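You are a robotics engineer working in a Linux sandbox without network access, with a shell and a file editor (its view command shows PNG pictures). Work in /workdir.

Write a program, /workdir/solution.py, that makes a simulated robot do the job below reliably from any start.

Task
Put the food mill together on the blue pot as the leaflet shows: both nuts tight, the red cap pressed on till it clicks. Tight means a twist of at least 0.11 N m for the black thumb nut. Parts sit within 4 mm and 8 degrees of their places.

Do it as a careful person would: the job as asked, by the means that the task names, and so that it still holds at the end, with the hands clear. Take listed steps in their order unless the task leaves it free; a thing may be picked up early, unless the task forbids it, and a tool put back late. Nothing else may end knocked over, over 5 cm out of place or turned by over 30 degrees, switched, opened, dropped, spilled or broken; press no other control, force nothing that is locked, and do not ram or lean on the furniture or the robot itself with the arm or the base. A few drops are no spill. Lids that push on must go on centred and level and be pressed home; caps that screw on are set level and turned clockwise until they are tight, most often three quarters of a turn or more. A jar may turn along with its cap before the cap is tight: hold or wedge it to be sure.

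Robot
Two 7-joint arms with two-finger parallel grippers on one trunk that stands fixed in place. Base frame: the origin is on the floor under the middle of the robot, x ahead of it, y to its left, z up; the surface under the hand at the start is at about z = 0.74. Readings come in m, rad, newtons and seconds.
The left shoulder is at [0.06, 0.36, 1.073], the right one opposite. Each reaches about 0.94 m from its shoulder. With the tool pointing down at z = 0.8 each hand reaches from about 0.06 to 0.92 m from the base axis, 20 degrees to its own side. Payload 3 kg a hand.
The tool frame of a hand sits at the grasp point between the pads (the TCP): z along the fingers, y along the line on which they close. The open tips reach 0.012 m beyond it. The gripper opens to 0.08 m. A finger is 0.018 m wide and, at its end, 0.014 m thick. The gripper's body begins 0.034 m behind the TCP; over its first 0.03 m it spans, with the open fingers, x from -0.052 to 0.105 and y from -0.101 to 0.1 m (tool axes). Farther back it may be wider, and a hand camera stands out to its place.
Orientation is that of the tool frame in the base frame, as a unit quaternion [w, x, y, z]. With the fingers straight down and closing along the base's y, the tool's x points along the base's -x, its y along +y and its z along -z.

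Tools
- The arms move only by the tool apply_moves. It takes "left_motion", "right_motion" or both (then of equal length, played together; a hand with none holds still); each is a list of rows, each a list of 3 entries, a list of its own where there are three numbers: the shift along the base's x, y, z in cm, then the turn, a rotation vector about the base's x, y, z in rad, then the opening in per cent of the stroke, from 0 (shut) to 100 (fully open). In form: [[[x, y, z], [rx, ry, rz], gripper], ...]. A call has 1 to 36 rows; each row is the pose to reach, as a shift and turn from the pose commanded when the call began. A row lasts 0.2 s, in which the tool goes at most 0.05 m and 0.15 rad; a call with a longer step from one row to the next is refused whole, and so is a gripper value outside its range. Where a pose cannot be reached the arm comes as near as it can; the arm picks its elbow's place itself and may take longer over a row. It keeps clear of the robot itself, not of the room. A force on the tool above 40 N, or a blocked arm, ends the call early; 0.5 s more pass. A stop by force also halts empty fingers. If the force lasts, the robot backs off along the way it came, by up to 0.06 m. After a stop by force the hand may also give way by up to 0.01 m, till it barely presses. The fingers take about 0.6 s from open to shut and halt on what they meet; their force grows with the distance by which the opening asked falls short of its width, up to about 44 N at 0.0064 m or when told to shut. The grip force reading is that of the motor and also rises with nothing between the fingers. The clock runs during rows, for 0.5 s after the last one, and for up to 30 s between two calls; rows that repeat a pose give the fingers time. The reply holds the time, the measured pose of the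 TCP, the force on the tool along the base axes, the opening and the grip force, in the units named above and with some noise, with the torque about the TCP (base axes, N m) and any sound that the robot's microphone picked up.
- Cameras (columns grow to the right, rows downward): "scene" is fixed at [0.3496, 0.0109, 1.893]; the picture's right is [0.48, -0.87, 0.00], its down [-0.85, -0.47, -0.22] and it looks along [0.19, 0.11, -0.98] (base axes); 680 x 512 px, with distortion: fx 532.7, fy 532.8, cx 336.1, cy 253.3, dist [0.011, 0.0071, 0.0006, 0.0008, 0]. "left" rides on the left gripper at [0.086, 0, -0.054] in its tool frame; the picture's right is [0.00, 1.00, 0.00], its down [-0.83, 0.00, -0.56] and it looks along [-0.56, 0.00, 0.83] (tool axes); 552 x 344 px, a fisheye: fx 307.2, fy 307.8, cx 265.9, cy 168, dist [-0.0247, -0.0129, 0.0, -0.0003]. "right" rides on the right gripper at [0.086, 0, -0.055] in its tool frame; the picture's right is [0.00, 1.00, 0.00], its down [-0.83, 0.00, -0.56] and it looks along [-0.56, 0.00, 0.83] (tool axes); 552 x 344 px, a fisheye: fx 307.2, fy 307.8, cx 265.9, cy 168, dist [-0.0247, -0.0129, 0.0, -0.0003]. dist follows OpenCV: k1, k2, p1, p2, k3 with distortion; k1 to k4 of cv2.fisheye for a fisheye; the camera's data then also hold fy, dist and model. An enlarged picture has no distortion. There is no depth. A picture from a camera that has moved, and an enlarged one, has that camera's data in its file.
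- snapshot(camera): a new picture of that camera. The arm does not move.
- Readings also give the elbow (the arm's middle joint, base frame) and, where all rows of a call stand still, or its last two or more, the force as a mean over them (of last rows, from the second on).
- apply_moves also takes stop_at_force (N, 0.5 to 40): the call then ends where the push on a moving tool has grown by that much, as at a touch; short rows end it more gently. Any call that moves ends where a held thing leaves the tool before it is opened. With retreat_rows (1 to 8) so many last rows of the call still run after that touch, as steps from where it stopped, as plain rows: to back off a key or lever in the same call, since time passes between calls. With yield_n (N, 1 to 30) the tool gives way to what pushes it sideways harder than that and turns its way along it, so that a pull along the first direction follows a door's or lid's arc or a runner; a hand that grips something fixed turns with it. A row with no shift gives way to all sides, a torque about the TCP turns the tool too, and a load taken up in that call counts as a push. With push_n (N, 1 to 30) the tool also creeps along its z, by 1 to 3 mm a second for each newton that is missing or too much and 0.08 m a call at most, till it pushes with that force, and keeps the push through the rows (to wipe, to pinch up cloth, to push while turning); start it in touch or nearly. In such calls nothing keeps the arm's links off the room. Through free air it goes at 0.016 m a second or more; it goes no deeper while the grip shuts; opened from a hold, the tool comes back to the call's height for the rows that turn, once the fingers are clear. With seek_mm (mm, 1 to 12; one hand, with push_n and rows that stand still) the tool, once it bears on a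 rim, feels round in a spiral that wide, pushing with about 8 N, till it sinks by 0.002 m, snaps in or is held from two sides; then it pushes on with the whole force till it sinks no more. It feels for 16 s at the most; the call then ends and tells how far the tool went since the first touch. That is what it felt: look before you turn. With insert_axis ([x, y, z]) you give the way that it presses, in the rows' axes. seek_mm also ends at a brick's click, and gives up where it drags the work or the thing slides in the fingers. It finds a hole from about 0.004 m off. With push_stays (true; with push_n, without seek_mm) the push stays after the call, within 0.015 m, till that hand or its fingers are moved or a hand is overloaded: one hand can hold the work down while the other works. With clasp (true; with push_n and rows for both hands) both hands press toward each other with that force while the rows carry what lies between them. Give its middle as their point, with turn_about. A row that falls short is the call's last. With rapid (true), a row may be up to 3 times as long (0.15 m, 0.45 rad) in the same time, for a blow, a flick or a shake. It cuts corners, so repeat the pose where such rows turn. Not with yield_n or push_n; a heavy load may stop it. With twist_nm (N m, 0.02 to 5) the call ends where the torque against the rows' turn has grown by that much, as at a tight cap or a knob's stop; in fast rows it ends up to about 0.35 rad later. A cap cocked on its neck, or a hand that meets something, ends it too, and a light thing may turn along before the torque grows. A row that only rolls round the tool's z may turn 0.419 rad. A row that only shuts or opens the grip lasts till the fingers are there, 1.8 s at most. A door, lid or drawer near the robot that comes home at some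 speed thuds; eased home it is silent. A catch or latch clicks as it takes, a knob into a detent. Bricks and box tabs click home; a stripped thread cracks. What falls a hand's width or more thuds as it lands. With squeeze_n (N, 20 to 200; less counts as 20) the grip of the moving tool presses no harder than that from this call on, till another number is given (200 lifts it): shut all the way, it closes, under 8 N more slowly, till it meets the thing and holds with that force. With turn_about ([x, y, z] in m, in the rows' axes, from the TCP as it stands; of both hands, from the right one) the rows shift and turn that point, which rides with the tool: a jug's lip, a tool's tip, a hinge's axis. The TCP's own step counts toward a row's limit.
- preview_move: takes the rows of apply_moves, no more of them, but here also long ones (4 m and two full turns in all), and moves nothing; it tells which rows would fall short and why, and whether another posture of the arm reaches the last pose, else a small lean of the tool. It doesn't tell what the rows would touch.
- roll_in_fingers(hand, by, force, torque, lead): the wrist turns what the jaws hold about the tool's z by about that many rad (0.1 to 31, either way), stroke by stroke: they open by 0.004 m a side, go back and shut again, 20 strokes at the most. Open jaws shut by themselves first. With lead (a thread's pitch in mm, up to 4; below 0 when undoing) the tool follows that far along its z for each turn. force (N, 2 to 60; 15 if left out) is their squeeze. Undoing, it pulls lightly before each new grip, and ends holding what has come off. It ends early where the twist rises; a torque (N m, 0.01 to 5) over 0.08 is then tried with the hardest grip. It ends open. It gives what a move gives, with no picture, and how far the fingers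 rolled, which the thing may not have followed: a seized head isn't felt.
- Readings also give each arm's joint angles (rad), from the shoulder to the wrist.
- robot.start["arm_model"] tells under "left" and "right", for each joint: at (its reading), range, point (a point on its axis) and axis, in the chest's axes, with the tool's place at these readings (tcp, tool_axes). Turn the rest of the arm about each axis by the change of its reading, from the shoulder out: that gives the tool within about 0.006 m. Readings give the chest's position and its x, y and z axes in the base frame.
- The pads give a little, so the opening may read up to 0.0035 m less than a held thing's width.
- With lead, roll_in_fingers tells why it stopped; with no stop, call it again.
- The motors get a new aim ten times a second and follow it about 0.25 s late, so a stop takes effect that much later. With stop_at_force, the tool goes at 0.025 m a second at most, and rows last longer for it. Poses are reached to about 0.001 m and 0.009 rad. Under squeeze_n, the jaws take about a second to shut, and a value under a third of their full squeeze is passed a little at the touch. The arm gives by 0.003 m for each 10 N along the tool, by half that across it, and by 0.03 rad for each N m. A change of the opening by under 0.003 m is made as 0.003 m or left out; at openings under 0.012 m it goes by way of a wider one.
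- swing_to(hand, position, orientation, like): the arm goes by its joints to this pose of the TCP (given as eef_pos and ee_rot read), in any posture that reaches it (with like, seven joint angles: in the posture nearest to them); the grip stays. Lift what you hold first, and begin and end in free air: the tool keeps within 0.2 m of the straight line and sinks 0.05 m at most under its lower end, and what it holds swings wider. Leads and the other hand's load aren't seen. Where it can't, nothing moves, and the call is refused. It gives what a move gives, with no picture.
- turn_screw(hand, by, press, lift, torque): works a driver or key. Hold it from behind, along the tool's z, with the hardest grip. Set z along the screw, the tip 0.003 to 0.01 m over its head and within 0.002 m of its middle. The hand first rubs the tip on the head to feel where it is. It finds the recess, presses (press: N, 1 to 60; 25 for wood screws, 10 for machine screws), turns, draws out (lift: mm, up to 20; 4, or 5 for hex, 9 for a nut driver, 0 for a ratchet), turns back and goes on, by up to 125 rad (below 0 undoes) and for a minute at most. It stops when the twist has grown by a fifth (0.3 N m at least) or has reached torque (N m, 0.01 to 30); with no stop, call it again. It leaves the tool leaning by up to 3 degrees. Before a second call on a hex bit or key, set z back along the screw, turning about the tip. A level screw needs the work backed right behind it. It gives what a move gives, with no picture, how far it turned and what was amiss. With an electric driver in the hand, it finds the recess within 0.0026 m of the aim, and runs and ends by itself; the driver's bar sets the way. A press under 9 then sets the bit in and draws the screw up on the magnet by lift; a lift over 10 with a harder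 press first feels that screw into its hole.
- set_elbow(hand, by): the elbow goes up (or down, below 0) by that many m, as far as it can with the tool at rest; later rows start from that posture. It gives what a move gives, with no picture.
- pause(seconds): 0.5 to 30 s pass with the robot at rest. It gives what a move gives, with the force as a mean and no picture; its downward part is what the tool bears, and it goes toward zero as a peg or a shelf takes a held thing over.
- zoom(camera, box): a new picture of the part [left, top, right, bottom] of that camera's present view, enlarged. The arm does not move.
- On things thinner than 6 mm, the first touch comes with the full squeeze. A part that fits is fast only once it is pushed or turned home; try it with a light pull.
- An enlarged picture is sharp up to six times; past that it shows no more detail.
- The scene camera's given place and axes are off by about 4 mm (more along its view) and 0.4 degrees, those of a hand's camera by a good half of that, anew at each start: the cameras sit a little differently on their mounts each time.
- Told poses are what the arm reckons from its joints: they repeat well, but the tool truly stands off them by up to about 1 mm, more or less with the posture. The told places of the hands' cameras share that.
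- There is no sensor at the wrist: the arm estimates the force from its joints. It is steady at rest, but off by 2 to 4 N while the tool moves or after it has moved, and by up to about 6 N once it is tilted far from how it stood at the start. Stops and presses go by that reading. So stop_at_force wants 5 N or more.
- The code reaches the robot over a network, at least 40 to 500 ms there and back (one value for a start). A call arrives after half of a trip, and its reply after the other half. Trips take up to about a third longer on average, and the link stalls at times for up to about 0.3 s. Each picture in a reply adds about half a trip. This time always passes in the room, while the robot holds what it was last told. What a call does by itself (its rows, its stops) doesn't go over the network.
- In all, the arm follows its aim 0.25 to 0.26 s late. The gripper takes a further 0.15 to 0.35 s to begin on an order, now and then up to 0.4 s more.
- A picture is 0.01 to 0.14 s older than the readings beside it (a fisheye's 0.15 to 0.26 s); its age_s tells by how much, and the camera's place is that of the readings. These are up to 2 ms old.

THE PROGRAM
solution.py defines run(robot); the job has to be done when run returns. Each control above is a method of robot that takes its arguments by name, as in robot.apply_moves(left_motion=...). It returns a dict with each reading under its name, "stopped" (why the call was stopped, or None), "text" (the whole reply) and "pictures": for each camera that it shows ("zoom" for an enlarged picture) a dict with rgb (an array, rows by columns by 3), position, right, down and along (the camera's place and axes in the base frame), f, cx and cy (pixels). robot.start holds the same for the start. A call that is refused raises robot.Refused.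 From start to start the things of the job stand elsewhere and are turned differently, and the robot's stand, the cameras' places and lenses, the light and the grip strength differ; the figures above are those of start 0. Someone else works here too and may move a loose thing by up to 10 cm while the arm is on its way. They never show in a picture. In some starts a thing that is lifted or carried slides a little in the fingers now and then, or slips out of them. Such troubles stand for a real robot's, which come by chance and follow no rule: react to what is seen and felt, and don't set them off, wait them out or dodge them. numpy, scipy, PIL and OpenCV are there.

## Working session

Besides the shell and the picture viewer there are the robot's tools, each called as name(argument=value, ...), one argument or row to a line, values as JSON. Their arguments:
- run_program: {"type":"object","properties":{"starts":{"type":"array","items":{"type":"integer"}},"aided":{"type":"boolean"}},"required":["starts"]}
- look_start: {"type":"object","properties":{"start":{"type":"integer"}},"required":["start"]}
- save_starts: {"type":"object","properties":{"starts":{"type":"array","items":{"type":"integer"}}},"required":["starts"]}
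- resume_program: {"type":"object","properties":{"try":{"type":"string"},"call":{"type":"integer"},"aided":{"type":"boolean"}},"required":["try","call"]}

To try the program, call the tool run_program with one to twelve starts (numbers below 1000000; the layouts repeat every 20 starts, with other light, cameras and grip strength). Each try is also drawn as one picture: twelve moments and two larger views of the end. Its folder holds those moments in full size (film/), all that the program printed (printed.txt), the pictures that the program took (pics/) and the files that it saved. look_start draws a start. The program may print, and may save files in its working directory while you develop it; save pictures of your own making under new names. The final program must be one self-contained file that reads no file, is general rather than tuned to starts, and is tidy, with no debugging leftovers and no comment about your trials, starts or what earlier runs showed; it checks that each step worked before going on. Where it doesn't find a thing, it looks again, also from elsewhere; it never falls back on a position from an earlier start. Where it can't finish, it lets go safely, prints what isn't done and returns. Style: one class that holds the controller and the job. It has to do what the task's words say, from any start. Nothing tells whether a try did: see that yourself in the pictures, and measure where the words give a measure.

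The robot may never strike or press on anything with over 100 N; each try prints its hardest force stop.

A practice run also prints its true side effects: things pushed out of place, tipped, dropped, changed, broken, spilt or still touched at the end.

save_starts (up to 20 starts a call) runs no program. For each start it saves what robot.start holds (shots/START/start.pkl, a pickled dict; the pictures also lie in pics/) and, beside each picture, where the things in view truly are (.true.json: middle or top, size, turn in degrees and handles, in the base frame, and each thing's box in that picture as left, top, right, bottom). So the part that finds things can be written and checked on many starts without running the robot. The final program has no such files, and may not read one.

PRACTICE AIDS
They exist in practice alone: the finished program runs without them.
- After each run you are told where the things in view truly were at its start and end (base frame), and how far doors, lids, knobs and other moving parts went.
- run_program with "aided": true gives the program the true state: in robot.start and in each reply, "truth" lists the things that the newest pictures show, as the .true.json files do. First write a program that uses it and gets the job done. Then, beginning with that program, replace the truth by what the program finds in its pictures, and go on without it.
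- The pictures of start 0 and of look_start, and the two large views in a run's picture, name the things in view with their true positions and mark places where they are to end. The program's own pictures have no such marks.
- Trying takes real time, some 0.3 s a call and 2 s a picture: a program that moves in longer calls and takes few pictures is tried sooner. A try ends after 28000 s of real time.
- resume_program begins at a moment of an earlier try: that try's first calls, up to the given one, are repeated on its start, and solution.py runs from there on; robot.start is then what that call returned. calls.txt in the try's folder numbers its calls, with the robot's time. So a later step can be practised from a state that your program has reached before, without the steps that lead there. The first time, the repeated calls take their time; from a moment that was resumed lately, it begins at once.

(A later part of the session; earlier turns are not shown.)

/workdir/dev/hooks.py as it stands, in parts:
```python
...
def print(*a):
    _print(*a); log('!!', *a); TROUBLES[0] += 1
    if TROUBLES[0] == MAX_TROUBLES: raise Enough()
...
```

```bash
cd /workdir && cat src/40_arms.py src/45_steps.py && sed -n 1,330p src/50_job.py
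```

```text
# -------------------------------------------------------------------- arms

SIDES = {"left": 1, "right": -1}
SHOULDERS = {hand: np.array([0.06, 0.36 * side, 1.073]) for hand, side in SIDES.items()}
PARKS = {hand: shift(0.36, 0.63 * side, 1.06) @ TOOL_DOWN for hand, side in SIDES.items()}
PARK_JOINTS = [-0.73, -0.5, 0.0, 2.5, 0.0, 1.15, -0.73]
WIDE_OPEN = 0.08
ROLL_RANGE = 140 * DEG


def azimuth(hand, point):
    return np.arctan2(*(point[:2] - SHOULDERS[hand][:2])[::-1])


def easy_yaw(hand, point):
    """The tool's yaw in the middle of the wrist's range."""
    return azimuth(hand, point) - SIDES[hand] * 45 * DEG


def tool_angles(hand, tool):
    """The tool's lean, and its yaw counted the way that the wrist can turn."""
    lean, yaw = swing_and_yaw(tool @ TOOL_DOWN)
    middle = easy_yaw(hand, tool[:3, 3])
    return lean, middle + wrap(yaw - middle)


def wrist_of(hand, tool):
    flange = tool[:3, 3] - 0.207 * tool[:3, 2]
    inward = SHOULDERS[hand] - flange
    inward -= tool[:3, 2] * (inward @ tool[:3, 2])
    return flange + 0.088 * inward / length(inward)


def stretch_of(hand, tool):
    return length(wrist_of(hand, tool) - SHOULDERS[hand])


def strain(hand, tool):
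    """How awkward a pose is for an arm; infinite where the arm can't take it."""
    lean, yaw = tool_angles(hand, tool)
    roll = abs(yaw - easy_yaw(hand, tool[:3, 3])) / ROLL_RANGE
    stretch, (ahead, aside, _) = stretch_of(hand, tool), wrist_of(hand, tool)
    across_body = tool[1, 3] * SIDES[hand] < -0.3 or (aside * SIDES[hand] < 0 and ahead < 0.25)
    if not 0.2 < stretch < 0.705 or roll > 1 or length(lean) > 50 * DEG or across_body:
        return np.inf
    return roll ** 2 / 2 + (length(lean) / (35 * DEG)) ** 2 + max(0, stretch - 0.67) / 0.04


def leg(hand, start, end, step=45 * MM):
    """The poses of a straight move, one for each row."""
    (lean0, yaw0), (lean1, yaw1) = tool_angles(hand, start), tool_angles(hand, end)
    way, turn = (end - start)[:3, 3], np.hypot(yaw1 - yaw0, length(lean1 - lean0))
    count = int(np.ceil(max(length(way) / step, turn / 0.13, 1)))
    return [pose(start[:3, 3] + part * way, lean0 + part * (lean1 - lean0))
            @ spin(yaw0 + part * (yaw1 - yaw0)) @ TOOL_DOWN for part in np.arange(1, count + 1) / count]


def detour(hand, start, end):
    """A station farther out, where a straight move would fold the arm up too tightly."""
    nearest = min(leg(hand, start, end), key=lambda tool: stretch_of(hand, tool))
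    lack = min(0.25, stretch_of(hand, start), stretch_of(hand, end)) - stretch_of(hand, nearest)
    return [shift(x=2 * lack) @ nearest] if lack > 0.02 else []


def through(hand, start, stations, step=45 * MM):
    """The poses of straight moves through stations."""
    poses = [start]
    for station in stations:
        poses += leg(hand, poses[-1], station, step)
    return poses[1:]


def at_height(tool, height):
    return shift(z=height - tool[2, 3]) @ tool


# ------------------------------------------------------------- the leaflet

def step(base, seat, entry, grip, width, drop=0.0, guide=None):
    """One step of the leaflet, in millimetres.

    The part's foot goes to seat on its base, centred on the guide if it has one,
    and first meets it entry higher up. It is gripped at the height grip, where it
    is so wide, and is let go drop over its seat.
    """
    return SimpleNamespace(base=base, guide=guide, seat=shift(*np.array(seat) * MM), entry=entry * MM,
                           grip=grip * MM, width=width * MM, drop=drop * MM)


STEPS = {
    "hopper": step("pot", (0, 0, 60), 20, 51.6, 4.0),
    "disc": step("hopper", (0, 0, 3), 12, 22.5, 17.3, drop=2.5),
    "paddle": step("hopper", (0, 0, 8), 13, 57, 9.2, guide="disc"),
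    "sleeve": step("paddle", (0, 0, 24), 62, 27, 19.2, drop=3.5),
    "bar": step("hopper", (0, 0, 60), 25, 13.7, 21.7, guide="paddle"),
    "nut 1": step("bar", (98.1, 0, 8), 13, 15, 23.0, drop=7, guide="stud 1"),
    "nut 2": step("bar", (-98.1, 0, 8), 13, 15, 23.0, drop=7, guide="stud 2"),
    "crank": step("paddle", (0, 0, 62), 24, 15, 19.2),
    "cap": step("paddle", (0, 0, 74), 12, 15, 19.2, drop=4),
}
STEADY_ROWS = 6
LOOK_GAP = 15 * MM
LOOK_ASIDE = 35 * MM
PICK_GAP = 45 * MM
SAG = 25 * MM
FINGER_PLAY = 16 * MM
OFF_GROOVE = 2.5 * MM
FINGER_TIP = 12 * MM
POT_PLAY = 38 * MM
NUT_TORQUE = 0.2
CAP_FORCES = (14, 22, 30)
NUDGES = np.array([(0, 0), (0.4, 0), (1.1, 0), (0.5, 0.9), (0.5, -0.9), (-1, 0), (-0.5, 0.9), (-0.5, -0.9)])


def kind_of(name):
    return name.split()[0]


def shape_of(name):
    return SHAPES[kind_of(name)]


def spread_of(name, sideways, upward, tilt, turn):
    """How far a fit may stray, in millimetres and degrees."""
    turn = min(turn * DEG, shape_of(name).period / 2)
    return [sideways * MM, sideways * MM, upward * MM, tilt * DEG, tilt * DEG, turn]


def ways_to_hold(name, at):
    """Tool poses in a part's frame, each with its pitch from the part's axis and a cost.

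    Round parts are held beside the groove in the pads, in which they can wedge.
    In a tight spot, the bar may be taken by its end, the crank by its knob and a small part by its top.
    """
    part, spec = shape_of(name), STEPS[name]
    if name == "hopper":
        rim = shift(0, 80 * MM, spec.grip) @ pose(turn=(-33 * DEG, 0, 0))
        return [(spin(turn) @ rim @ spin(flip) @ TOOL_DOWN, 0.0, 0.0)
                for turn in np.arange(24) * 15 * DEG for flip in (0, np.pi)]
    lean = at[:3, :3].T @ swing_and_yaw(at)[0]
    level = np.arctan2(lean[1], lean[0]) - np.pi / 2
    if tilt_of(at) < 35 * DEG:
        turns, pitches = level + np.arange(24) * 15 * DEG, np.outer([0, 12, 22, 28, 35, 50, 65], (-1, 1)).ravel()[1:]
        middle = min(spec.grip, part.height - 6 * MM)
        offset = shift(-OFF_GROOVE * (part.period < np.pi or name == "paddle"), 0, middle - spec.grip)
    else:
        turns, pitches = (level, level + np.pi), np.arange(-160, 161, 3)
        middle, offset = part.middle[2] + MM, shift(z=-4 * MM)
    places = {"bar": [(slide, 0, (0, np.pi)) for slide in range(-100, 101, 25)],
              "crank": [(0, 0, (0, np.pi)), (56, 22, turns)]}.get(name, [(0, 0, turns)])
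    if kind_of(name) in TINTS and tilt_of(at) < 35 * DEG:
        places += [(0, 5, turns)]
    return [(shift(slide * MM, 0, middle + rise * MM) @ spin(turn) @ TOOL_DOWN @ pitch(angle) @ offset,
             angle, abs(slide) / 15 + rise / 2)
            for slide, rise, headings in places for turn in headings for angle in pitches * DEG]


def handicap(name, grasp):
    """What it costs to fit a part that hangs off its middle, or hides its own seat from the camera."""
    facing = np.arctan2(grasp[1, 0], grasp[0, 0])
    if name == "paddle":
        return min(abs(wrap(facing - 150 * DEG, np.pi)) / (25 * DEG), 1.0)
    off_middle = name in ("bar", "crank") and abs(grasp[0, 3]) > 10 * MM
    return np.inf if off_middle or (name == "crank" and abs(facing) < np.pi / 2) else 0.0


def slip_searches(name):
    """Ever wider searches for a part in the fingers, each as a spread in the pads' axes and a number of tries.

    A part slides along the pads or swings between them; the crank hangs by its hub and mostly droops.
    """
    turn = 15 if kind_of(name) == "nut" else 4
    rows = [(1, 1, 0.5, 0.5, turn, 1500), (7, 7, 0.5, 0.5, turn, 3500), (7, 7, 2, 14, turn, 9000),
            (20, 20, 6, 28, 25, 30000)]
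    if name == "crank":
        rows = [(1, 1, 0.5, 4, 4, 2500), (1, 7, 0.5, 4, 4, 3500), (2, 5, 1, 14, 4, 9000), (4, 7, 1, 28, 4, 15000)]
    return [([across * MM, MM, along * MM, rock * DEG, swing * DEG, min(turn * DEG, shape_of(name).period / 2)], tries)
            for across, along, rock, swing, turn, tries in rows]


def release_tilt(name, angle):
    """The tilt at which to let go of a part held at a pitch, and its cost.

    The part is to fall upright; a small one may be laid on its side on the way there.
    """
    options = [(0.0, np.inf)]
    for stance, cost in [(0, 0)] + [(side * np.pi / 2, 25) for side in (-1, 1) if kind_of(name) in TINTS]:
        tilt = np.clip(stance, -22 * DEG - angle, 38 * DEG - angle)
        if abs(tilt - stance) < 34 * DEG:
            options.append((tilt, cost + abs(tilt - stance) / (2 * DEG)))
    return min(options, key=lambda option: option[1])


# --------------------------------------------------------------------- job

class FoodMill:
    """Drives the robot through the job. A step that goes wrong raises RuntimeError and is begun again."""

    def __init__(self, robot):
        self.robot, self.reply = robot, robot.start
        self.lenses = {hand: robot.start["pictures"][hand] for hand in SIDES}
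        self.mounts = {hand: inverse(self.tool(hand)) @ told_camera(self.lenses[hand]) for hand in SIDES}
        self.calibrated = set()
        self.openings = {hand: WIDE_OPEN for hand in SIDES}
        self.at = {}
        self.seated = []
        self.free_spots = []
        self.tried = {hand: [] for hand in SIDES}
        self.load = None
        self.clicked = False
        self.pot_slid = np.zeros(2)

    # ------------------------------------------------------------- moving

    def tool(self, hand):
        w, x, y, z = self.reply[hand + "_ee_rot"]
        return pose(self.reply[hand + "_eef_pos"], Rotation.from_quat([x, y, z, w]).as_rotvec())

    def width(self, hand):
        return self.reply[hand + "_gripper_width"]

    def send(self, hand, steps, **options):
        """Play rows of shifts and turns; returns why they were stopped, if they were."""
        percent = float(np.clip(100 * self.openings[hand] / WIDE_OPEN, 0, 100))
        rows = [[(100 * np.asarray(way, float)).tolist(), np.asarray(turn, float).tolist(), percent]
                for way, turn in steps]
        self.reply = self.robot.apply_moves(**{hand + "_motion": rows}, **options)
        self.clicked |= any(sound in str(self.reply.get("heard")) for sound in ("click", "snap"))
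        if self.load and self.width(self.load.hand) < STEPS[self.load.name].width / 2:
            raise RuntimeError(f"the {self.load.name} slipped out of the fingers")
        return self.reply["stopped"]

    def follow(self, hand, poses, batch=22, **options):
        base = self.tool(hand)
        for first in range(0, len(poses), batch):
            part = poses[first:first + batch]
            stopped = self.send(hand, [((at - base)[:3, 3], rotvec(at @ inverse(base))) for at in part], **options)
            if stopped:
                return stopped
            base = part[-1]
        return None

    def go(self, hand, *stations, step=45 * MM, settle=STEADY_ROWS):
        """Move through stations in free air, and stand for so many rows while the arm stops swaying."""
        poses = through(hand, self.tool(hand), stations, step)
        stopped = self.follow(hand, poses + poses[-1:] * settle)
        if stopped or length((self.tool(hand) - stations[-1])[:3, 3]) > 8 * MM:
            raise RuntimeError(stopped or f"the {hand} arm fell short")

    def home_in(self, hand, goal):
        """Take a pose as exactly as the arm can."""
        for _ in range(4):
            self.go(hand, goal, step=15 * MM)
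            if length((self.tool(hand) - goal)[:2, 3]) < 0.25 * MM:
                break

    def feel(self, hand, goal, force=6, step=MM):
        """Move slowly toward a pose; true if the tool met something on the way."""
        way = length((goal - self.tool(hand))[:3, 3])
        poses = leg(hand, self.tool(hand), goal, max(step, way / 33))
        return bool(self.follow(hand, poses + poses[-1:], batch=36, stop_at_force=force))

    def set_opening(self, hand, opening):
        self.openings[hand] = opening
        self.send(hand, [(np.zeros(3), np.zeros(3))])

    def clearance(self, hand, tool, opening, without=None, load=None):
        """The least gap between the hand in a pose, with its load, and all that is known."""
        clouds = [carry(at, shape_of(name).cloud) for name, at in self.at.items()
                  if name != without and apart(at, tool) < 0.3 + 2 * shape_of(name).radius]
        cloud = np.vstack(clouds + [np.zeros((1, 3))])
        least = length(cloud - wrist_of(hand, tool)).min() - 70 * MM
        cloud = cloud[length(cloud - tool[:3, 3]) < 0.24]
        least = gap(HAND_BODY + finger_solids(opening), carry(inverse(tool), cloud)).min(initial=least)
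        if load:
            least = gap(shape_of(load.name).solids, carry(inverse(tool @ load.pose), cloud)).min(initial=least)
        return least

    def has_room(self, hand, tool, load=None):
        """Whether an arm can take a pose, with its open hand and its load well clear of everything."""
        return (np.isfinite(strain(hand, tool))
                and self.clearance(hand, tool, WIDE_OPEN, load and load.name, load) > 12 * MM)

    def travel(self, hand, goal, settle=STEADY_ROWS):
        """Go to a pose over the top of everything, with the other hand out of the way and room for a load to sag."""
        if goal is not PARKS[hand]:
            self.park("right" if hand == "left" else "left")
        start, opening = self.tool(hand), self.openings[hand] or self.width(hand)
        lowest = TABLE + (0.13 if apart(start, goal) > 0.05 else 0.05)
        sagged = shift(z=-SAG if self.load and apart(start, goal) > 0.08 else 0)
        for height in np.arange(max(min(start[2, 3], goal[2, 3]), lowest), 1.2, 0.02):
            rise, sink = at_height(start, max(height, start[2, 3])), at_height(goal, max(height, goal[2, 3]))
            way = detour(hand, rise, sink)
            if all(self.clearance(hand, sagged @ tool, opening, load=self.load) > 12 * MM
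                   for tool in [rise] + through(hand, rise, way + [sink], 25 * MM)[:-1]):
                break
        up, down = ([high] if high[2, 3] > low[2, 3] + MM else [] for high, low in ((rise, start), (sink, goal)))
        self.go(hand, *up, *way, *down, goal, settle=settle)

    def twisted(self, hand):
        """Whether an arm's elbow has wandered far from the top."""
        return abs(self.reply[hand + "_joint angles"][2]) > 0.7

    def park(self, hand):
        """Take an arm aside, and put its elbow back up."""
        if apart(self.tool(hand), PARKS[hand]) > 0.02:
            self.travel(hand, PARKS[hand], settle=0)
        if self.twisted(hand):
            x, y, z, w = Rotation.from_matrix(PARKS[hand][:3, :3]).as_quat().tolist()
            self.reply = self.robot.swing_to(hand=hand, position=PARKS[hand][:3, 3].tolist(),
                                             orientation=[w, x, y, z], like=PARK_JOINTS)

    # ------------------------------------------------------------- seeing

    def view(self, hand, point, radius, without=None):
        """An enlarged picture of the surroundings of a point."""
        tool, lens = self.tool(hand), self.lenses[hand]
        camera = tool @ self.mounts[hand]
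        local = carry(inverse(camera), point)
        half = max(np.arctan2(radius, length(local)) * lens["f"], 46)
        middle, size = fisheye_pixels(lens, local), np.array(lens["rgb"].shape[1::-1])
        low = np.clip(middle - half, 0, size - 92)
        box = np.r_[low, np.clip(middle + half, low + 92, size)]
        picture = self.robot.zoom(camera=hand, box=[int(side) for side in box])["pictures"]["zoom"]
        things = dict(self.at, **({self.load.name: tool @ self.load.pose} if self.load else {}))
        hidden = (without, "leaflet", "hopper" if without in ("bar", "stud 1", "stud 2") else None)
        blockers = [(shape_of(name).solids, at) for name, at in things.items()
                    if name not in hidden and length(at[:2, 3] - point[:2]) < 0.2]
        return make_view(picture, camera, [(finger_solids(self.width(hand)), tool)] + blockers)

    def view_of(self, name, hand, margin):
        part = shape_of(name)
        return self.view(hand, carry(self.at[name], part.middle), max(0.85 * part.radius + margin, 25 * MM), name)

    def calibrate(self, hand):
        """Find how the camera truly sits, from the finger tips in its picture."""
        tool, opening = self.tool(hand), self.width(hand)
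        views = [self.view(hand, carry(tool, (0, side * (opening / 2 + 7 * MM), 0)), 22 * MM) for side in (-1, 1)]
        for view in views:
            view.blockers = []
        seen, quality = fit(finger_shape(opening), tool, views, [7 * MM] * 3 + [0.15 * DEG] * 3,
                            views[0].camera, tries=8000)
        if quality > 0.7:
            self.mounts[hand] = inverse(seen) @ views[0].camera
            self.calibrated.add(hand)

    def refine(self, name, views, *spread, tries=1500):
        """Fit a thing near where it is thought to be; returns the pose and the fit's quality."""
        start = self.at[name]
        part = SHAPES["bar on hopper"] if name == "bar" and name in self.seated else shape_of(name)
        at, quality = fit(part, start, views, spread_of(name, *spread), start @ shift(*shape_of(name).middle), tries)
        return at, quality * looks_like(kind_of(name), at, views[0])

    def identify(self, name, views):
        """Fit a thing whose place is only roughly known; a small loose one may lie any way up."""
        part, start = shape_of(name), self.at[name]
        best = self.refine(name, views, 4, 5, 3, 15, tries=3000)
        on_table = start[2, 3] < TABLE + 40 * MM
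        if best[1] > (0.95 if on_table and kind_of(name) not in TINTS else 0.75):
            return best
        if kind_of(name) not in TINTS or not on_table:
            wider = self.refine(name, views, 8, 8, 18, 15, tries=15000)
            best = wider if wider[1] > best[1] + 0.04 else best
            widest = best if best[1] > 0.75 else self.refine(name, views, 20, 12, 33, 90, tries=100000)
            return widest if widest[1] > max(best[1] + 0.04, 0.75) else best
        middle = np.r_[carry(start, part.middle)[:2], TABLE + BOARD / 2]
        stances = [shift(z=part.middle[2]) @ pitch(turn) for turn in (0, np.pi)]
        stances += [shift(z=11 * MM) @ spin(turn) @ pitch(np.pi / 2) for turn in np.arange(8) * 45 * DEG]
        for number, stance in enumerate(stances):
            if number == 2 and best[1] > 0.75:
                break
            centre = shift(*middle) @ stance
            at, quality = fit(part, centre @ shift(*-part.middle), views,
                              spread_of(name, 9, 9, 8 if number < 2 else 26, 15), centre, 6000)
            if quality > best[1] + 0.04 and looks_like(kind_of(name), at, views[0]):
                best = at, quality
        return best

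    def viewpoints(self, name):
        """Hands, each with a pair of poses from which to look at a thing, the nearest first."""
        part = shape_of(name)
        middle = carry(self.at[name], part.middle)
        found = []
        for hand in SIDES:
            bearing = azimuth(hand, middle)
            for turn in (0, -1.1, 1.1):
                for back in (0, 0.05, 0.1, 0.15):
                    tool = (shift(*middle) @ spin(bearing) @ shift(-back, 0, 0.09 + part.radius)
                            @ spin(turn) @ TOOL_DOWN)
                    aside = LOOK_ASIDE * (levelled(self.at[name]) if name == "bar" else tool)[:2, 1]
                    pair = [shift(*side * aside) @ tool for side in (1, -1)]
                    if all(self.has_room(hand, station) for station in pair):
                        cost = length(middle - SHOULDERS[hand]) + apart(tool, self.tool(hand)) + abs(turn) / 10
                        found.append((cost + 3 * back, hand, pair))
                        break
        return [(hand, pair) for _, hand, pair in sorted(found, key=lambda entry: entry[0])]

    def inspect(self, name):
        """Look closely at a thing where it is thought to be; true if it is there."""
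        for hand, pair in self.viewpoints(name)[:2]:
            self.openings[hand], views = WIDE_OPEN, []
            for station in pair:
                self.travel(hand, station)
                views.append(self.view_of(name, hand, 22 * MM))
            at, quality = self.identify(name, views)
            if quality > 0.57:
                self.at[name] = levelled(at) if tilt_of(at) < 2.5 * DEG else at
                return True
        return False

    def search_for(self, name):
        """Survey the table, twice if need be, and inspect the likeliest places; true if the thing is at one."""
        for offset in (0.03, -0.03):
            table, false_leads = self.survey(offset), []
            while name in self.at:
                if self.inspect(name):
                    return True
                false_leads.append(self.at.pop(name))
                if len(false_leads) < 3:
                    self.note_best_match(table, name, false_leads)
        return False

    def locate(self, name):
        """Make sure of a thing's pose, searching the table if it isn't where it was."""
        if name in self.at and self.inspect(name):
            return
        last_seen, found = self.at.pop(name, None), False
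        try:
            found = self.search_for(name)
        finally:
            if not found and last_seen is not None:
                self.at[name] = last_seen
        if not found:
            raise RuntimeError(f"the {name} is nowhere to be seen")

    def find_mill(self):
        """Look for the mill as far as it is built; its parts have moved as one."""
        name = next((name for name in ("bar", "hopper") if name in self.seated), "pot")
        before = self.at.get(name, np.eye(4))
        covered = name == "pot" and "hopper" in self.at and apart(self.at["hopper"], before) < 0.06
        if covered and self.inspect("hopper"):
            return
        self.locate(name)
        turn = wrap(yaw_of(self.at[name]) - yaw_of(before), np.pi)
        self.note_mill_moved(pose(np.r_[self.at[name][:2, 3], 0], turn * UP) @ shift(*-before[:2, 3]), name)
        if name != "pot":
            if not self.sits(name):
                raise RuntimeError(f"the {name} has come off its seat")
            self.at[name] = at_height(self.at[name], before[2, 3])

    def note_mill_moved(self, change, without=None):
        for name in {*self.seated, "stud 1", "stud 2"} & set(self.at) - {without}:
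            self.at[name] = change @ self.at[name]

    def note_studs(self):
        for number in "12":
            self.at["stud " + number] = self.at["bar"] @ STEPS["nut " + number].seat

    def update(self, name, views, roughly):
        """Note a thing's pose anew. A stud that doesn't show well stays where the bar puts it."""
        kind = kind_of(name)
        if kind == "stud":
            spread = (2, 1, 0.1, 0)
        elif roughly:
            spread = (5, 2, 4, 15) if kind in TINTS else (5, 2, 1, 5)
        else:
            spread = (1.5, 1, 0.5, 1)
        at, quality = self.refine(name, views, *spread, tries=3000 if roughly else 1500)
        if quality > 0.45:
            self.at[name] = at
        elif kind != "stud":
            raise RuntimeError(f"the {name} is no longer where it was")

    def look_around(self, hand, names, station):
        """Fit things, and the load, to views from both sides, and again with one from the middle.

        station(side) gives the tool's pose before it is moved to that side.
        """
        sightings = {name: [] for name in names}
        for side in (1, -1, 0):
            tool = station(side)
            tool = shift(*side * LOOK_ASIDE * tool[:2, 1]) @ tool
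            if side and not np.isfinite(strain(hand, tool)):
                tool = shift(*(SHOULDERS[hand] - tool[:3, 3])[:2] * 0.05) @ tool
            self.travel(hand, tool)
            if self.load and side >= 0:
                self.measure_load()
            for name, views in sightings.items():
                views.append(self.view_of(name, hand, 10 * MM))
                if name in ("paddle", "disc"):
                    top = carry(self.at[name], (0, 0, shape_of(name).height))
                    views.append(self.view(hand, top, 25 * MM, name))
                if side <= 0:
                    self.update(name, views, roughly=side < 0)
                if name == "bar":
                    self.note_studs()

    def survey(self, offset=0.0):
        """Fly both cameras over the table and note where the loose things are."""
        shots = []
        for hand, lanes in (("right", (-0.32, -0.10)), ("left", (0.12, 0.34, 0.56))):
            stations = [(0.40, 22), (0.55, 22), (0.65, 3)]
            self.openings[hand] = WIDE_OPEN
            for y in lanes:
                for x, lean in stations:
                    tool = pitch(lean * DEG) @ TOOL_DOWN
                    tool[:3, 3] = (x + offset / 2, y + offset, 1.12) - (tool @ self.mounts[hand])[:3, 3]
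                    self.travel(hand, tool, settle=1)
                    if hand not in self.calibrated:
                        self.calibrate(hand)
                    shots.append((hand, self.robot.snapshot(camera=hand)["pictures"][hand], self.tool(hand)))
                stations.reverse()
        table = table_map([(picture, tool @ self.mounts[hand]) for hand, picture, tool in shots],
                          (0.2, -0.62), (1.02, 0.8))
        self.at = {name: self.at[name] for name in self.seated if name in self.at}
        for name in ("leaflet", "hopper", "pot", "bar", "crank", "disc", "cap", "nut 1", "nut 2",
                     "paddle", "sleeve", "bush"):
            if name not in self.at:
                self.note_best_match(table, name)
        self.free_spots = free_spots(table, [at[:2, 3] for name, at in self.at.items() if name != "leaflet"],
                                     self.free_spots)
```

```bash
cd /workdir && sed -n 330,650p src/50_job.py; cat dev/hooks.py; cat dev/lg.sh
```

```text
                                     self.free_spots)
        return table

    def note_best_match(self, table, name, false_leads=()):
        kind, part = kind_of(name), shape_of(name)
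        matches = [] if kind in ("nut", "cap") else outline_matches(table, kind)
        matches = [match for match in matches if match[0] > {"leaflet": 0.25, "sleeve": 0.3, "bush": 0.3}.get(kind, 0)]
        for _, at in matches + (tint_matches(table, kind) if kind in TINTS else []):
            middle = carry(at, part.middle)[:2]
            taken = any(length(carry(there, shape_of(other).cloud)[:, :2] - middle).min() < 11 * MM
                        for other, there in self.at.items()
                        if (other, kind) != ("paddle", "bush") and not {name, other} <= set(self.seated))
            if not taken and not any(apart(at, lead) < 10 * MM for lead in false_leads):
                self.at[name] = at
                return

    # ----------------------------------------------------------- planning

    def lift_for(self, name):
        """How far a part has to go straight up to come free."""
        return STEPS[name].entry + 5 * MM if self.at[name][2, 3] > TABLE + 40 * MM else 15 * MM

    def grasps(self, name, most_pitch):
        """Ways to take a part, as (cost, hand, tool pose in the part's frame, pitch), the best first."""
        at, part, opening = self.at[name], shape_of(name), STEPS[name].width + FINGER_PLAY
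        floor = max(TABLE, carry(at, part.cloud)[:, 2].min() - MM)
        tips = np.array([(x, y, FINGER_TIP) for x in (-9 * MM, 9 * MM) for y in (-0.03, 0.03)])
        found = []
        for grasp, angle, extra in ways_to_hold(name, at):
            grasp = grasp @ shift(z=-np.clip(floor + MM - carry(at @ grasp, tips)[:, 2].min(), 0, 3 * MM))
            tool = at @ grasp
            if abs(angle) > most_pitch or carry(tool, HAND_CORNERS)[:, 2].min() < TABLE + BOARD + 1.5 * MM:
                continue
            if gap(HAND_BODY + finger_solids(opening), carry(inverse(grasp), part.cloud)).min() < MM:
                continue
            hover = tool @ shift(z=-PICK_GAP)
            stations = [tool, shift(z=self.lift_for(name)) @ tool] + [shift(z=rise) @ hover for rise in (0, 0.05, 0.1)]
            for hand in SIDES:
                cost, around = extra + max(strain(hand, tool), strain(hand, hover)), np.inf
                for station in stations:
                    if np.isfinite(cost) and around > MM:
                        around = min(around, self.clearance(hand, station, opening, without=name))
                cost += 3 * sum(apart(tool, tried) < 6 * MM and length(rotvec(inverse(tried) @ tool)) < 25 * DEG
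                                for tried in self.tried[hand])
                if np.isfinite(cost) and around > MM:
                    found.append((cost + max(0, 1 - around / (20 * MM)) * 2, hand, grasp, angle))
        return sorted(found, key=lambda entry: entry[0])

    def upright_grasp(self, name, height, opening, turn_step=30 * DEG):
        """The easiest hand and upright tool pose, in the part's frame, on the axis of a seated part."""
        found = []
        for hand in SIDES:
            for turn in np.arange(0, 2 * np.pi, turn_step):
                grasp = shift(z=height) @ spin(turn) @ TOOL_DOWN
                tool = levelled(self.at[name]) @ grasp
                around = self.clearance(hand, tool, opening, without=name)
                found.append((strain(hand, tool) + max(0, 1 - around / (5 * MM)), hand, grasp))
        return min(found, key=lambda entry: entry[0])[1:]

    def seat(self, name, yaw=0.0):
        """Where a part belongs, turned as near to a yaw as the leaflet allows."""
        spec = STEPS[name]
        entry = (self.at[spec.base] @ spec.seat @ shift(z=spec.entry))[:3, 3]
        if spec.guide in self.at:
            guide = self.at[spec.guide]
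            entry[:2] = carry(guide, (0, 0, entry[2] - guide[2, 3]))[:2]
        if name in ("paddle", "bar", "crank"):
            wanted = yaw_of(self.at["paddle"]) + np.pi / 2 if name == "crank" else yaw_of(self.at["hopper"])
            yaw += wrap(wanted - yaw, np.pi)
        return pose(entry - spec.entry * UP, yaw * UP)

    def plan_fitting(self, name):
        """The hand, grasp and final yaw with which a part can go straight to its seat, if any."""
        spec, best = STEPS[name], (np.inf, None)
        yaws = {round(wrap(yaw_of(self.seat(name, yaw))), 3) for yaw in np.arange(24) * 15 * DEG}
        if name == "hopper":
            yaws = azimuth("left", self.at["pot"][:3, 3]) + np.array([-105, -90, -75, 75, 90, 105]) * DEG
        seats = [(yaw, self.seat(name, yaw)) for yaw in sorted(yaws)]
        for cost, hand, grasp, angle in self.grasps(name, 25 * DEG):
            cost += abs(angle) / (15 * DEG) + handicap(name, grasp)
            if cost >= best[0]:
                continue
            options = [(max(strain(hand, seat @ shift(z=rise) @ grasp) for rise in (0, spec.entry + 0.08)), yaw, seat)
                       for yaw, seat in seats]
            for extra, yaw, seat in sorted(options, key=lambda entry: entry[0]):
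                if cost + extra >= best[0]:
                    break
                tool = seat @ shift(z=spec.drop) @ grasp
                if self.clearance(hand, tool, spec.width + 10 * MM, without=name) > 0.7 * MM:
                    best = cost + extra, (hand, grasp, yaw)
        return best[1]

    def resting_spots(self, name, origin):
        """Free spots for a part within the left hand's reach, each with a cost, the best first."""
        radius = length(shape_of(name).cloud[:, :2]).max()
        others = np.vstack([carry(at, shape_of(other).cloud)[:, :2] for other, at in self.at.items() if other != name])
        found = []
        for spot, flat in self.free_spots:
            room = length(others - spot).min() - radius
            cost = strain("left", pose(np.r_[spot, TABLE], azimuth("left", spot) * UP) @ TOOL_DOWN)
            cost += length(spot - origin[:2, 3]) + max(0, 1 - room / 0.07) + max(0, 1 - flat / (radius + 0.02))
            if np.isfinite(cost):
                found.append((cost, spot))
        return sorted(found, key=lambda entry: entry[0])

    def plan_transfer(self, name):
        """The hand, grasp and resting pose, if any, that make a part easier to take: nearer, upright, or turned."""
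        part, best = shape_of(name), (np.inf, None)
        spots = self.resting_spots(name, self.at[name])[:40:2]
        for cost, hand, grasp, angle in self.grasps(name, np.pi):
            tilt, extra = release_tilt(name, angle)
            cost += extra
            load = SimpleNamespace(name=name, pose=inverse(grasp))
            stance = pose(turn=grasp[:3, 1] * tilt)
            stance[2, 3] = TABLE - carry(stance, part.cloud)[:, 2].min()
            for extra, spot in spots:
                for heading in np.arange(12) * 30 * DEG * (cost + extra < best[0]):
                    rest = shift(*spot) @ spin(heading) @ stance
                    total = cost + extra + strain(hand, rest @ grasp)
                    if name == "crank":
                        total += strain("left", levelled(rest) @ TOOL_DOWN)
                    if total < best[0] and self.has_room(hand, rest @ grasp, load):
                        best = total, (hand, grasp, rest)
        return best[1]

    def plan_slide(self, slide):
        """The hand and grasp on the hopper's rim, if any, for a slide of the mill; held at its side, it swivels."""
        best = np.inf, None
        for cost, hand, grasp, _ in self.grasps("hopper", 0):
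            tool = self.at["hopper"] @ grasp
            x, y = (tool - self.at["hopper"])[:2, 3]
            cost += 3 * abs(np.sin(np.arctan2(y, x) - np.arctan2(slide[1], slide[0])))
            end = shift(*slide) @ tool
            if (cost < best[0] and np.isfinite(strain(hand, end))
                    and self.clearance(hand, end, 20 * MM, without="hopper") > 5 * MM):
                best = cost, (hand, grasp)
        return best[1]

    # ----------------------------------------------------------- handling

    def close_on(self, name, hand, tool, width):
        """Bring the open fingers down around a part, and shut them. A board's edge may stop them a little high."""
        for play in (FINGER_PLAY, FINGER_PLAY / 3):
            self.openings[hand] = width + play
            self.go(hand, tool @ shift(z=-28 * MM), step=15 * MM, settle=1)
            self.feel(hand, tool, force=8, step=3 * MM)
            arrived = length((self.tool(hand) - tool)[:3, 3]) < (7 if kind_of(name) in TINTS else 4) * MM
            if arrived:
                self.set_opening(hand, 0)
                break
        if not arrived or not -2.5 * MM < self.width(hand) - width < (5 if name == "crank" else 2.5) * MM:
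            self.let_go(name, hand)
            raise RuntimeError(f"the fingers missed the {name}")

    def let_go(self, name, hand):
        """Open as wide as there is room for, and draw back."""
        openings = STEPS[name].width + np.array([36, 26, 16]) * MM
        roomy = [wide for wide in openings if self.clearance(hand, self.tool(hand), wide, without=name) > 3 * MM]
        self.set_opening(hand, max(roomy, default=STEPS[name].width + 11 * MM))
        self.go(hand, self.tool(hand) @ shift(z=-PICK_GAP), step=15 * MM, settle=0)

    def approach(self, name, hand, grasp):
        """Hover at a part and look once more at how it lies."""
        self.openings[hand] = STEPS[name].width + FINGER_PLAY + 20 * MM * (name != "hopper")
        self.travel(hand, self.at[name] @ grasp @ shift(z=-PICK_GAP))
        at, quality = self.refine(name, [self.view_of(name, hand, 12 * MM)], 4, 3,
                                  1.5 if tilt_of(self.at[name]) < 35 * DEG else 4, 3)
        if quality < 0.5:
            raise RuntimeError(f"the {name} is no longer where it was")
        self.at[name] = levelled(at) if tilt_of(self.at[name]) < 2.5 * DEG else at

    def pick(self, name, hand, grasp):
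        self.tried[hand].append(self.at[name] @ grasp)
        self.approach(name, hand, grasp)
        self.close_on(name, hand, self.at[name] @ grasp, STEPS[name].width)
        self.clicked = False
        lifted, at = shift(z=self.lift_for(name)) @ self.tool(hand), self.at.pop(name)
        self.load = SimpleNamespace(name=name, hand=hand, pose=inverse(self.tool(hand)) @ at, origin=at)
        self.go(hand, lifted, lifted @ shift(z=-PICK_GAP), step=10 * MM, settle=0)

    def measure_load(self):
        """Find how the part lies in the fingers. One that only the widest search finds is about to fall."""
        load = self.load
        tool, part = self.tool(load.hand), shape_of(load.name)
        start = tool @ load.pose
        view = self.view(load.hand, carry(start, part.middle), max(0.9 * part.radius, 35 * MM), load.name)
        closing = start[:3, :3].T @ tool[:3, 1]
        frame = pose(tool[:3, 3], rotvec(start @ spin(np.arctan2(closing[1], closing[0]) - np.pi / 2)))
        fits = (fit(part, start, [view], spread, tool if load.name == "hopper" else frame, tries)
                for spread, tries in slip_searches(load.name))
        at, quality = next(fits)
        for wider in (next(fits), next(fits)):
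            if wider[1] > quality + 0.04:
                at, quality = wider
        firm = quality >= 0.5
        if not firm:
            at, quality = next(fits)
        if firm or quality > 0.6:
            load.pose = inverse(tool) @ at
        if not firm:
            raise RuntimeError(f"the {load.name} doesn't lie in the fingers as it should")

    def release(self):
        load, self.load = self.load, None
        self.at[load.name] = self.tool(load.hand) @ load.pose
        self.let_go(load.name, load.hand)

    def set_down(self, rest):
        """Lower the load onto the table or a board, and let it go."""
        hand, tool = self.load.hand, rest @ inverse(self.load.pose)
        self.travel(hand, shift(z=BOARD + 12 * MM) @ tool, settle=0)
        self.feel(hand, shift(z=-2 * MM) @ tool)
        self.release()

    def over(self, name, grasp, height=0.0):
        """The upright tool's pose at a height over its grasp on a seated part."""
        point = carry(self.at[name], grasp[:3, 3])
        return pose(point + height * UP, rotvec(levelled(self.at[name]) @ grasp))

    def over_seat(self, yaw, height):
        """The tool's pose that holds the load at a height over its seat."""
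        return self.seat(self.load.name, yaw) @ shift(z=height) @ inverse(self.load.pose)

    def line_up(self, yaw):
        """Bring the load over its seat, and measure both."""
        name = self.load.name
        spec = STEPS[name]
        top = max(carry(self.at[other], shape_of(other).cloud)[:, 2].max() for other in self.seated)
        high = max(spec.entry + 2 * LOOK_GAP, top + LOOK_GAP - self.seat(name)[2, 3])
        heights = {1: high + SAG, -1: high, 0: spec.entry + LOOK_GAP}
        self.look_around(self.load.hand, filter(None, (spec.base, spec.guide)),
                         lambda side: self.over_seat(yaw, heights[side]))

    def insert(self, yaw, nudge):
        """Lower the load onto its seat by feel, trying a nudge to each side where it catches; true once it is down."""
        hand, spec = self.load.hand, STEPS[self.load.name]
        height = spec.entry
        for way in NUDGES @ self.tool(hand)[:2, :2].T:
            self.home_in(hand, shift(*nudge * way) @ self.over_seat(yaw, height + 2.5 * MM))
            bottom = self.over_seat(yaw, spec.drop or -1.5 * MM)
            self.feel(hand, at_height(self.tool(hand), bottom[2, 3]))
            height = (self.tool(hand) - self.over_seat(yaw, 0))[2, 3]
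            if height < spec.drop + 2.5 * MM:
                return True
        self.go(hand, self.over_seat(yaw, spec.entry + LOOK_GAP), step=10 * MM, settle=0)
        return False

    def eccentricity(self, paddle):
        """The horizontal way from the hopper's axis to the paddle's shoulder."""
        return (carry(paddle, (0, 0, 62 * MM)) - carry(self.at["hopper"], (0, 0, 60 * MM)))[:2]

    def drag_to_middle(self, hand, paddle):
        """With the paddle in the fingers, slide it and the disc to the hopper's axis."""
        change = shift(*-self.eccentricity(paddle))
        self.home_in(hand, change @ self.tool(hand))
        for name in {"disc", "paddle", "sleeve"} & set(self.seated):
            self.at[name] = change @ self.at[name]

    def put_in_place(self, yaw):
        """Fit the load to its seat and let it go."""
        name, hand = self.load.name, self.load.hand
        for nudge in (0.7 * MM, 1.2 * MM):
            self.line_up(yaw)
            if self.insert(yaw, nudge):
                if name == "paddle":
                    self.go(hand, shift(z=MM) @ self.tool(hand), settle=0)
                    self.drag_to_middle(hand, self.tool(hand) @ self.load.pose)
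                self.release()
                return
            if name == "bar" and length(self.eccentricity(self.at["paddle"])) > 0.8 * MM:
                break
        raise RuntimeError(f"the {name} won't go into its place")

    def sits(self, name, rise=None):
        """Whether a part, as last seen, is on its seat or no more than a rise over it."""
        at = self.at[name]
        error = inverse(self.seat(name, yaw_of(at))) @ at
        return (length(error[:2, 3]) < 7 * MM and -5 * MM < error[2, 3] < (rise or STEPS[name].drop + 2.5 * MM)
                and length(rotvec(error)) < {"nut": 25, "crank": 10, "cap": 10}.get(kind_of(name), 5) * DEG)

    # -------------------------------------------------------------- steps

    def install(self, name):
        """Bring a part to its seat, by way of a better spot if need be, until it is seen to sit."""
        self.seated = [other for other in self.seated if other != name]
        if name == "bar" and (name not in self.at or apart(self.at[name], self.at["hopper"]) > 0.05):
            self.centre_paddle()
        for attempt in range(6):
            for hand in filter(self.twisted, SIDES):
                self.park(hand)
            self.locate(name)
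            if self.sits(name):
                self.seated.append(name)
                return
            for planner, finish in ((self.plan_fitting, self.put_in_place), (self.plan_transfer, self.set_down)):
                plan = planner(name)
                if plan:
                    hand, grasp, goal = plan
                    self.pick(name, hand, grasp)
                    finish(goal)
                    break
            else:
                self.make_room(name, (0, 50, -50)[attempt % 3] * DEG)
        raise RuntimeError(f"the {name} doesn't stay in its place")

    def make_room(self, name, veer):
        """Slide the mill by its rim a little away from a part that no hand can get at."""
        away = carry(spin(veer), (self.at["pot"] - self.at[name])[:3, 3])[:2]
        slide = POT_PLAY * away / length(away) - self.pot_slid
        plan = "hopper" in self.seated and 0.07 < length(away) < 0.25 and self.plan_slide(slide)
        if not plan:
            raise RuntimeError(f"no hand can take the {name}")
        hand, grasp = plan
        self.approach("hopper", hand, grasp)
        self.close_on("hopper", hand, self.at["hopper"] @ grasp, STEPS["hopper"].width)
        start = self.tool(hand)
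        self.feel(hand, shift(*slide) @ start, force=15)
        felt = (self.tool(hand) - start)[:2, 3]
        self.pot_slid += felt
        self.note_mill_moved(shift(*felt))
        expected = self.at["pot"]


# ======================= DEV HOOKS =======================
import pickle, time, os, traceback
np.set_printoptions(precision=1, suppress=True, linewidth=200)
LOG = open('log.txt', 'w')
_print = print
def log(*a): _print(*a, file=LOG, flush=True)
TROUBLES = [0]; MAX_TROUBLES = 12
class Enough(BaseException): pass
def print(*a):
    _print(*a); log('!!', *a); TROUBLES[0] += 1
    if TROUBLES[0] == MAX_TROUBLES: raise Enough()
class Spy:
    def __init__(s, r): s.r = r; s.n = 0; s.truth = r.start.get('truth', []); s.start = r.start; s.Refused = r.Refused; s.t = 0
    def __getattr__(s, k):
        f = getattr(s.r, k)
        def g(**kw):
            r = f(**kw); s.n += 1; s.t = r.get('t', s.t)
            if r.get('truth'): s.truth = r['truth']
            extra = [x for x in r['text'].split('\n') if not x.startswith(('left_', 'right_', 'chest', 't:', 'left joints', 'right joints', 'stops so', 'stopped in'))]
            if k not in ('zoom', 'snapshot'):
                h = s.h = kw.get('hand') or ('left' if 'left_motion' in kw else 'right' if 'right_motion' in kw else vars(s).get('h', 'left'))
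                o = {a: b for a, b in kw.items() if 'motion' not in a}
                if r.get('stopped'): extra.append('STOP ' + str(r['stopped'])[:80])
                if r.get('heard'): extra.append('HEARD ' + repr(r['heard']))
                if o or extra or VERBOSE: log(f'    #{s.n} t={s.t} {h[0]}', np.array(r[h + '_eef_pos']) * 1000, 'w', r[h + '_gripper_width'], 'F', r[h + '_ft_force'], 'M', r[h + '_ft_torque'], o or '', ' | '.join(extra)[:300])
            return r
        return g
VERBOSE = False
_fit = fit; NF = [0]; CUR = {}
def overlay(part, at, view):
    im = view.rgb.copy(); im = (im * min(3.0, max(1.0, 110 / max(np.median(im), 1)))).clip(0, 255).astype(np.uint8); vis = visible(part, at, view)
    if vis.sum() < 1: return im
    px, n = project(part.edges[vis], at[None], view); off, c = nearest_edges(view, px[0], n[0], 2.5)
    for p, nn, o, cc in zip(px[0], n[0], off, c):
        t = nn[::-1] * [1, -1] * 2.0
        cv2.line(im, tuple(((p - t) * 16).astype(int)), tuple(((p + t) * 16).astype(int)), (0, 255, 0) if abs(o) < 1.3 and cc > 0.03 else (255, 0, 255), 1, cv2.LINE_AA, 4)
    return im[::-1, ::-1]
def fit(part, start, views, spread, frame=None, tries=1500):
    t0 = time.process_time(); at, q = _fit(part, start, views, spread, frame, tries); NF[0] += 1
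    k = ([k for k, v in SHAPES.items() if v is part] + ['fingers'])[0]; spy = CUR['spy']
    tr = [t for t in spy.truth if t['name'].split()[-1] == k and 'centre' in t]; e = ''
    if tr:
        mid = carry(at, part.middle); t = min(tr, key=lambda t: length(mid - t['centre']))
        e = f"err {(mid - t['centre']) * 1000} T.tilt {t['tilt']} T.yaw {t['yaw']}"
    log(f'  fit{NF[0]} #{spy.n} {k} q={q:.2f} at', at[:3, 3] * 1000, 'moved', (at - start)[:3, 3] * 1000, f'tilt {tilt_of(at) / DEG:.1f} yaw {yaw_of(at) / DEG:.1f}', e, f'{time.process_time() - t0:.1f}s')
    pickle.dump(dict(kind=k, start=start, spread=spread, frame=frame, tries=tries, at=at, q=q, truth=tr, views=[dict(jpg=cv2.imencode('.jpg', v.rgb, [1, 95])[1], camera=v.camera, f=v.f, centre=v.centre, blockers=v.blockers) for v in views]), open(f'fit{NF[0]:03d}_{k}.pkl', 'wb'))
    ims = [overlay(part, at, v) for v in views]; H = max(i.shape[0] for i in ims)
    cv2.imwrite(f'fit{NF[0]:03d}_{k}.jpg', np.hstack([np.pad(i, ((0, H - i.shape[0]), (0, 0), (0, 0))) for i in ims])[..., ::-1])
    return at, q
def traced(name):
    f = getattr(FoodMill, name)
    def g(self, *a, **k):
        log(f'{name} #{self.robot.n} t={self.robot.t} cpu={time.process_time():.0f}', *[x for x in a if isinstance(x, (str, float))], *(['J', [self.reply[h + '_joint angles'][:3] for h in SIDES]] if name in ('install', 'line_up') else []))
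        if name in ('install', 'tighten', 'press_cap', 'line_up', 'insert'):
            pickle.dump({k: v for k, v in vars(self).items() if k not in ('robot', 'reply') and not callable(v)}, open(f'state_{self.robot.n + CUR.get("n0", 0)}_{name}.pkl', 'wb'))
        if name == 'drag_to_middle': log('   ecc drag', self.eccentricity(a[1]) * 1000)
        r = f(self, *a, **k)
        if name == 'line_up' and self.load.name in ('paddle', 'bar'): log('   ecc', self.eccentricity(self.at['paddle']) * 1000 if self.load.name == 'bar' else (self.at['disc'] - self.at['hopper'])[:2, 3] * 1000)
        if name == 'centre_paddle': log('   ecc after', self.eccentricity(self.at['paddle']) * 1000)
        if name == 'survey': log('   ', {k: (v[:3, 3] * 1000).round().tolist() for k, v in self.at.items()}, len(self.free_spots))
        if name.startswith('plan') and r: log('   ->', r[0], 'pitch/yaw at pick', np.degrees(tool_angles(r[0], self.at[a[0]] @ r[1])[0]), round(np.degrees(tool_angles(r[0], self.at[a[0]] @ r[1])[1])), 'goal', round(np.degrees(r[2])) if np.isscalar(r[2]) else (r[2][:3, 3] * 1000, round(tilt_of(r[2]) / DEG)))
        return r
    setattr(FoodMill, name, g)
for _n in ('survey', 'install', 'pick', 'line_up', 'insert', 'set_down', 'plan_fitting', 'plan_transfer', 'tighten', 'press_cap', 'release', 'centre_paddle', 'drag_to_middle', 'find_mill', 'recover', 'make_room'):
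    if hasattr(FoodMill, _n): traced(_n)
def run(robot):
    spy = CUR['spy'] = Spy(robot); t0 = time.time()
    try:
        dev_main(spy)
    except Enough: pass
    except Exception:
        TROUBLES[0] = 99; log(traceback.format_exc()); print(traceback.format_exc()[-200:])
    TROUBLES[0] = 99; print(f'end t={spy.t} calls={spy.n} cpu={time.process_time():.0f} real={time.time() - t0:.0f}')
def resumed(spy, path):
    m = FoodMill.__new__(FoodMill); m.robot, m.reply = spy, spy.start; vars(m).update(pickle.load(open(path, 'rb'))); vars(m).setdefault('tried', {h: [] for h in SIDES}); vars(m).setdefault('pot_slid', np.zeros(2))
    CUR['n0'] = int(os.path.basename(path).split('_')[1]); m.reply = spy.pause(seconds=0.5); return m
def dev_main(spy): FoodMill(spy).assemble()
#!/bin/bash
# lg.sh run pattern before after
grep -n -B${3:-8} -A${4:-8} -m${5:-1} -E "$2" /workdir/runs/$1/log.txt | sed -E "s/\{'stop_at_force': ([0-9]+)\}/sf\1/; s/ T\.tilt/ Tt/; s/ T\.yaw/ Ty/; s/ [0-9.]+s$//; s/ +/ /g" | cut -c1-${W:-250}
```

```bash
cd /workdir && cp solution.py /tmp/final_037.py && cat > solution.py <<'EOF'
import numpy as np, cv2
def run(robot):
    print(robot.start["text"])
    for t in robot.start.get("truth", []): print(t)
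    for cam in ("scene", "right"):
        r = robot.snapshot(camera=cam)
        cv2.imwrite(cam + "_now.png", r["pictures"][cam]["rgb"][..., ::-1])
        for t in r.get("truth", []): print(cam, t)
    print(r["text"])
EOF
ls runs/040_start176/pics | tail -12; cat dev/mont.py
```

```text
205_zoom.json
205_zoom.png
207_zoom.json
207_zoom.png
210_zoom.json
210_zoom.png
212_zoom.json
212_zoom.png
215_zoom.json
215_zoom.png
221_zoom.json
221_zoom.png
import sys,glob
from PIL import Image, ImageDraw
def mont(files,out,cols=3,scale=1.0,rot=False):
    ims=[Image.open(f).convert('RGB') for f in files]
    if rot: ims=[i.rotate(180) for i in ims]
    w=int(max(i.width for i in ims)*scale);h=int(max(i.height for i in ims)*scale)
    rows=(len(ims)+cols-1)//cols
    M=Image.new('RGB',(w*cols,h*rows))
    for k,(i,f) in enumerate(zip(ims,files)):
        i=i.resize((int(i.width*scale),int(i.height*scale)),Image.LANCZOS)
        ImageDraw.Draw(i).text((2,2),f.split('/')[-1][:-4],fill=(255,255,0))
        M.paste(i,((k%cols)*w,(k//cols)*h))
    M.save(out)
if __name__=='__main__':
    import argparse
    a=argparse.ArgumentParser();a.add_argument('files',nargs='+');a.add_argument('-o',default='/workdir/pics/m.png');a.add_argument('-c',type=int,default=3);a.add_argument('-s',type=float,default=1);a.add_argument('-r',action='store_true')
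    a=a.parse_args();mont(a.files,a.o,a.c,a.s,a.r)
```

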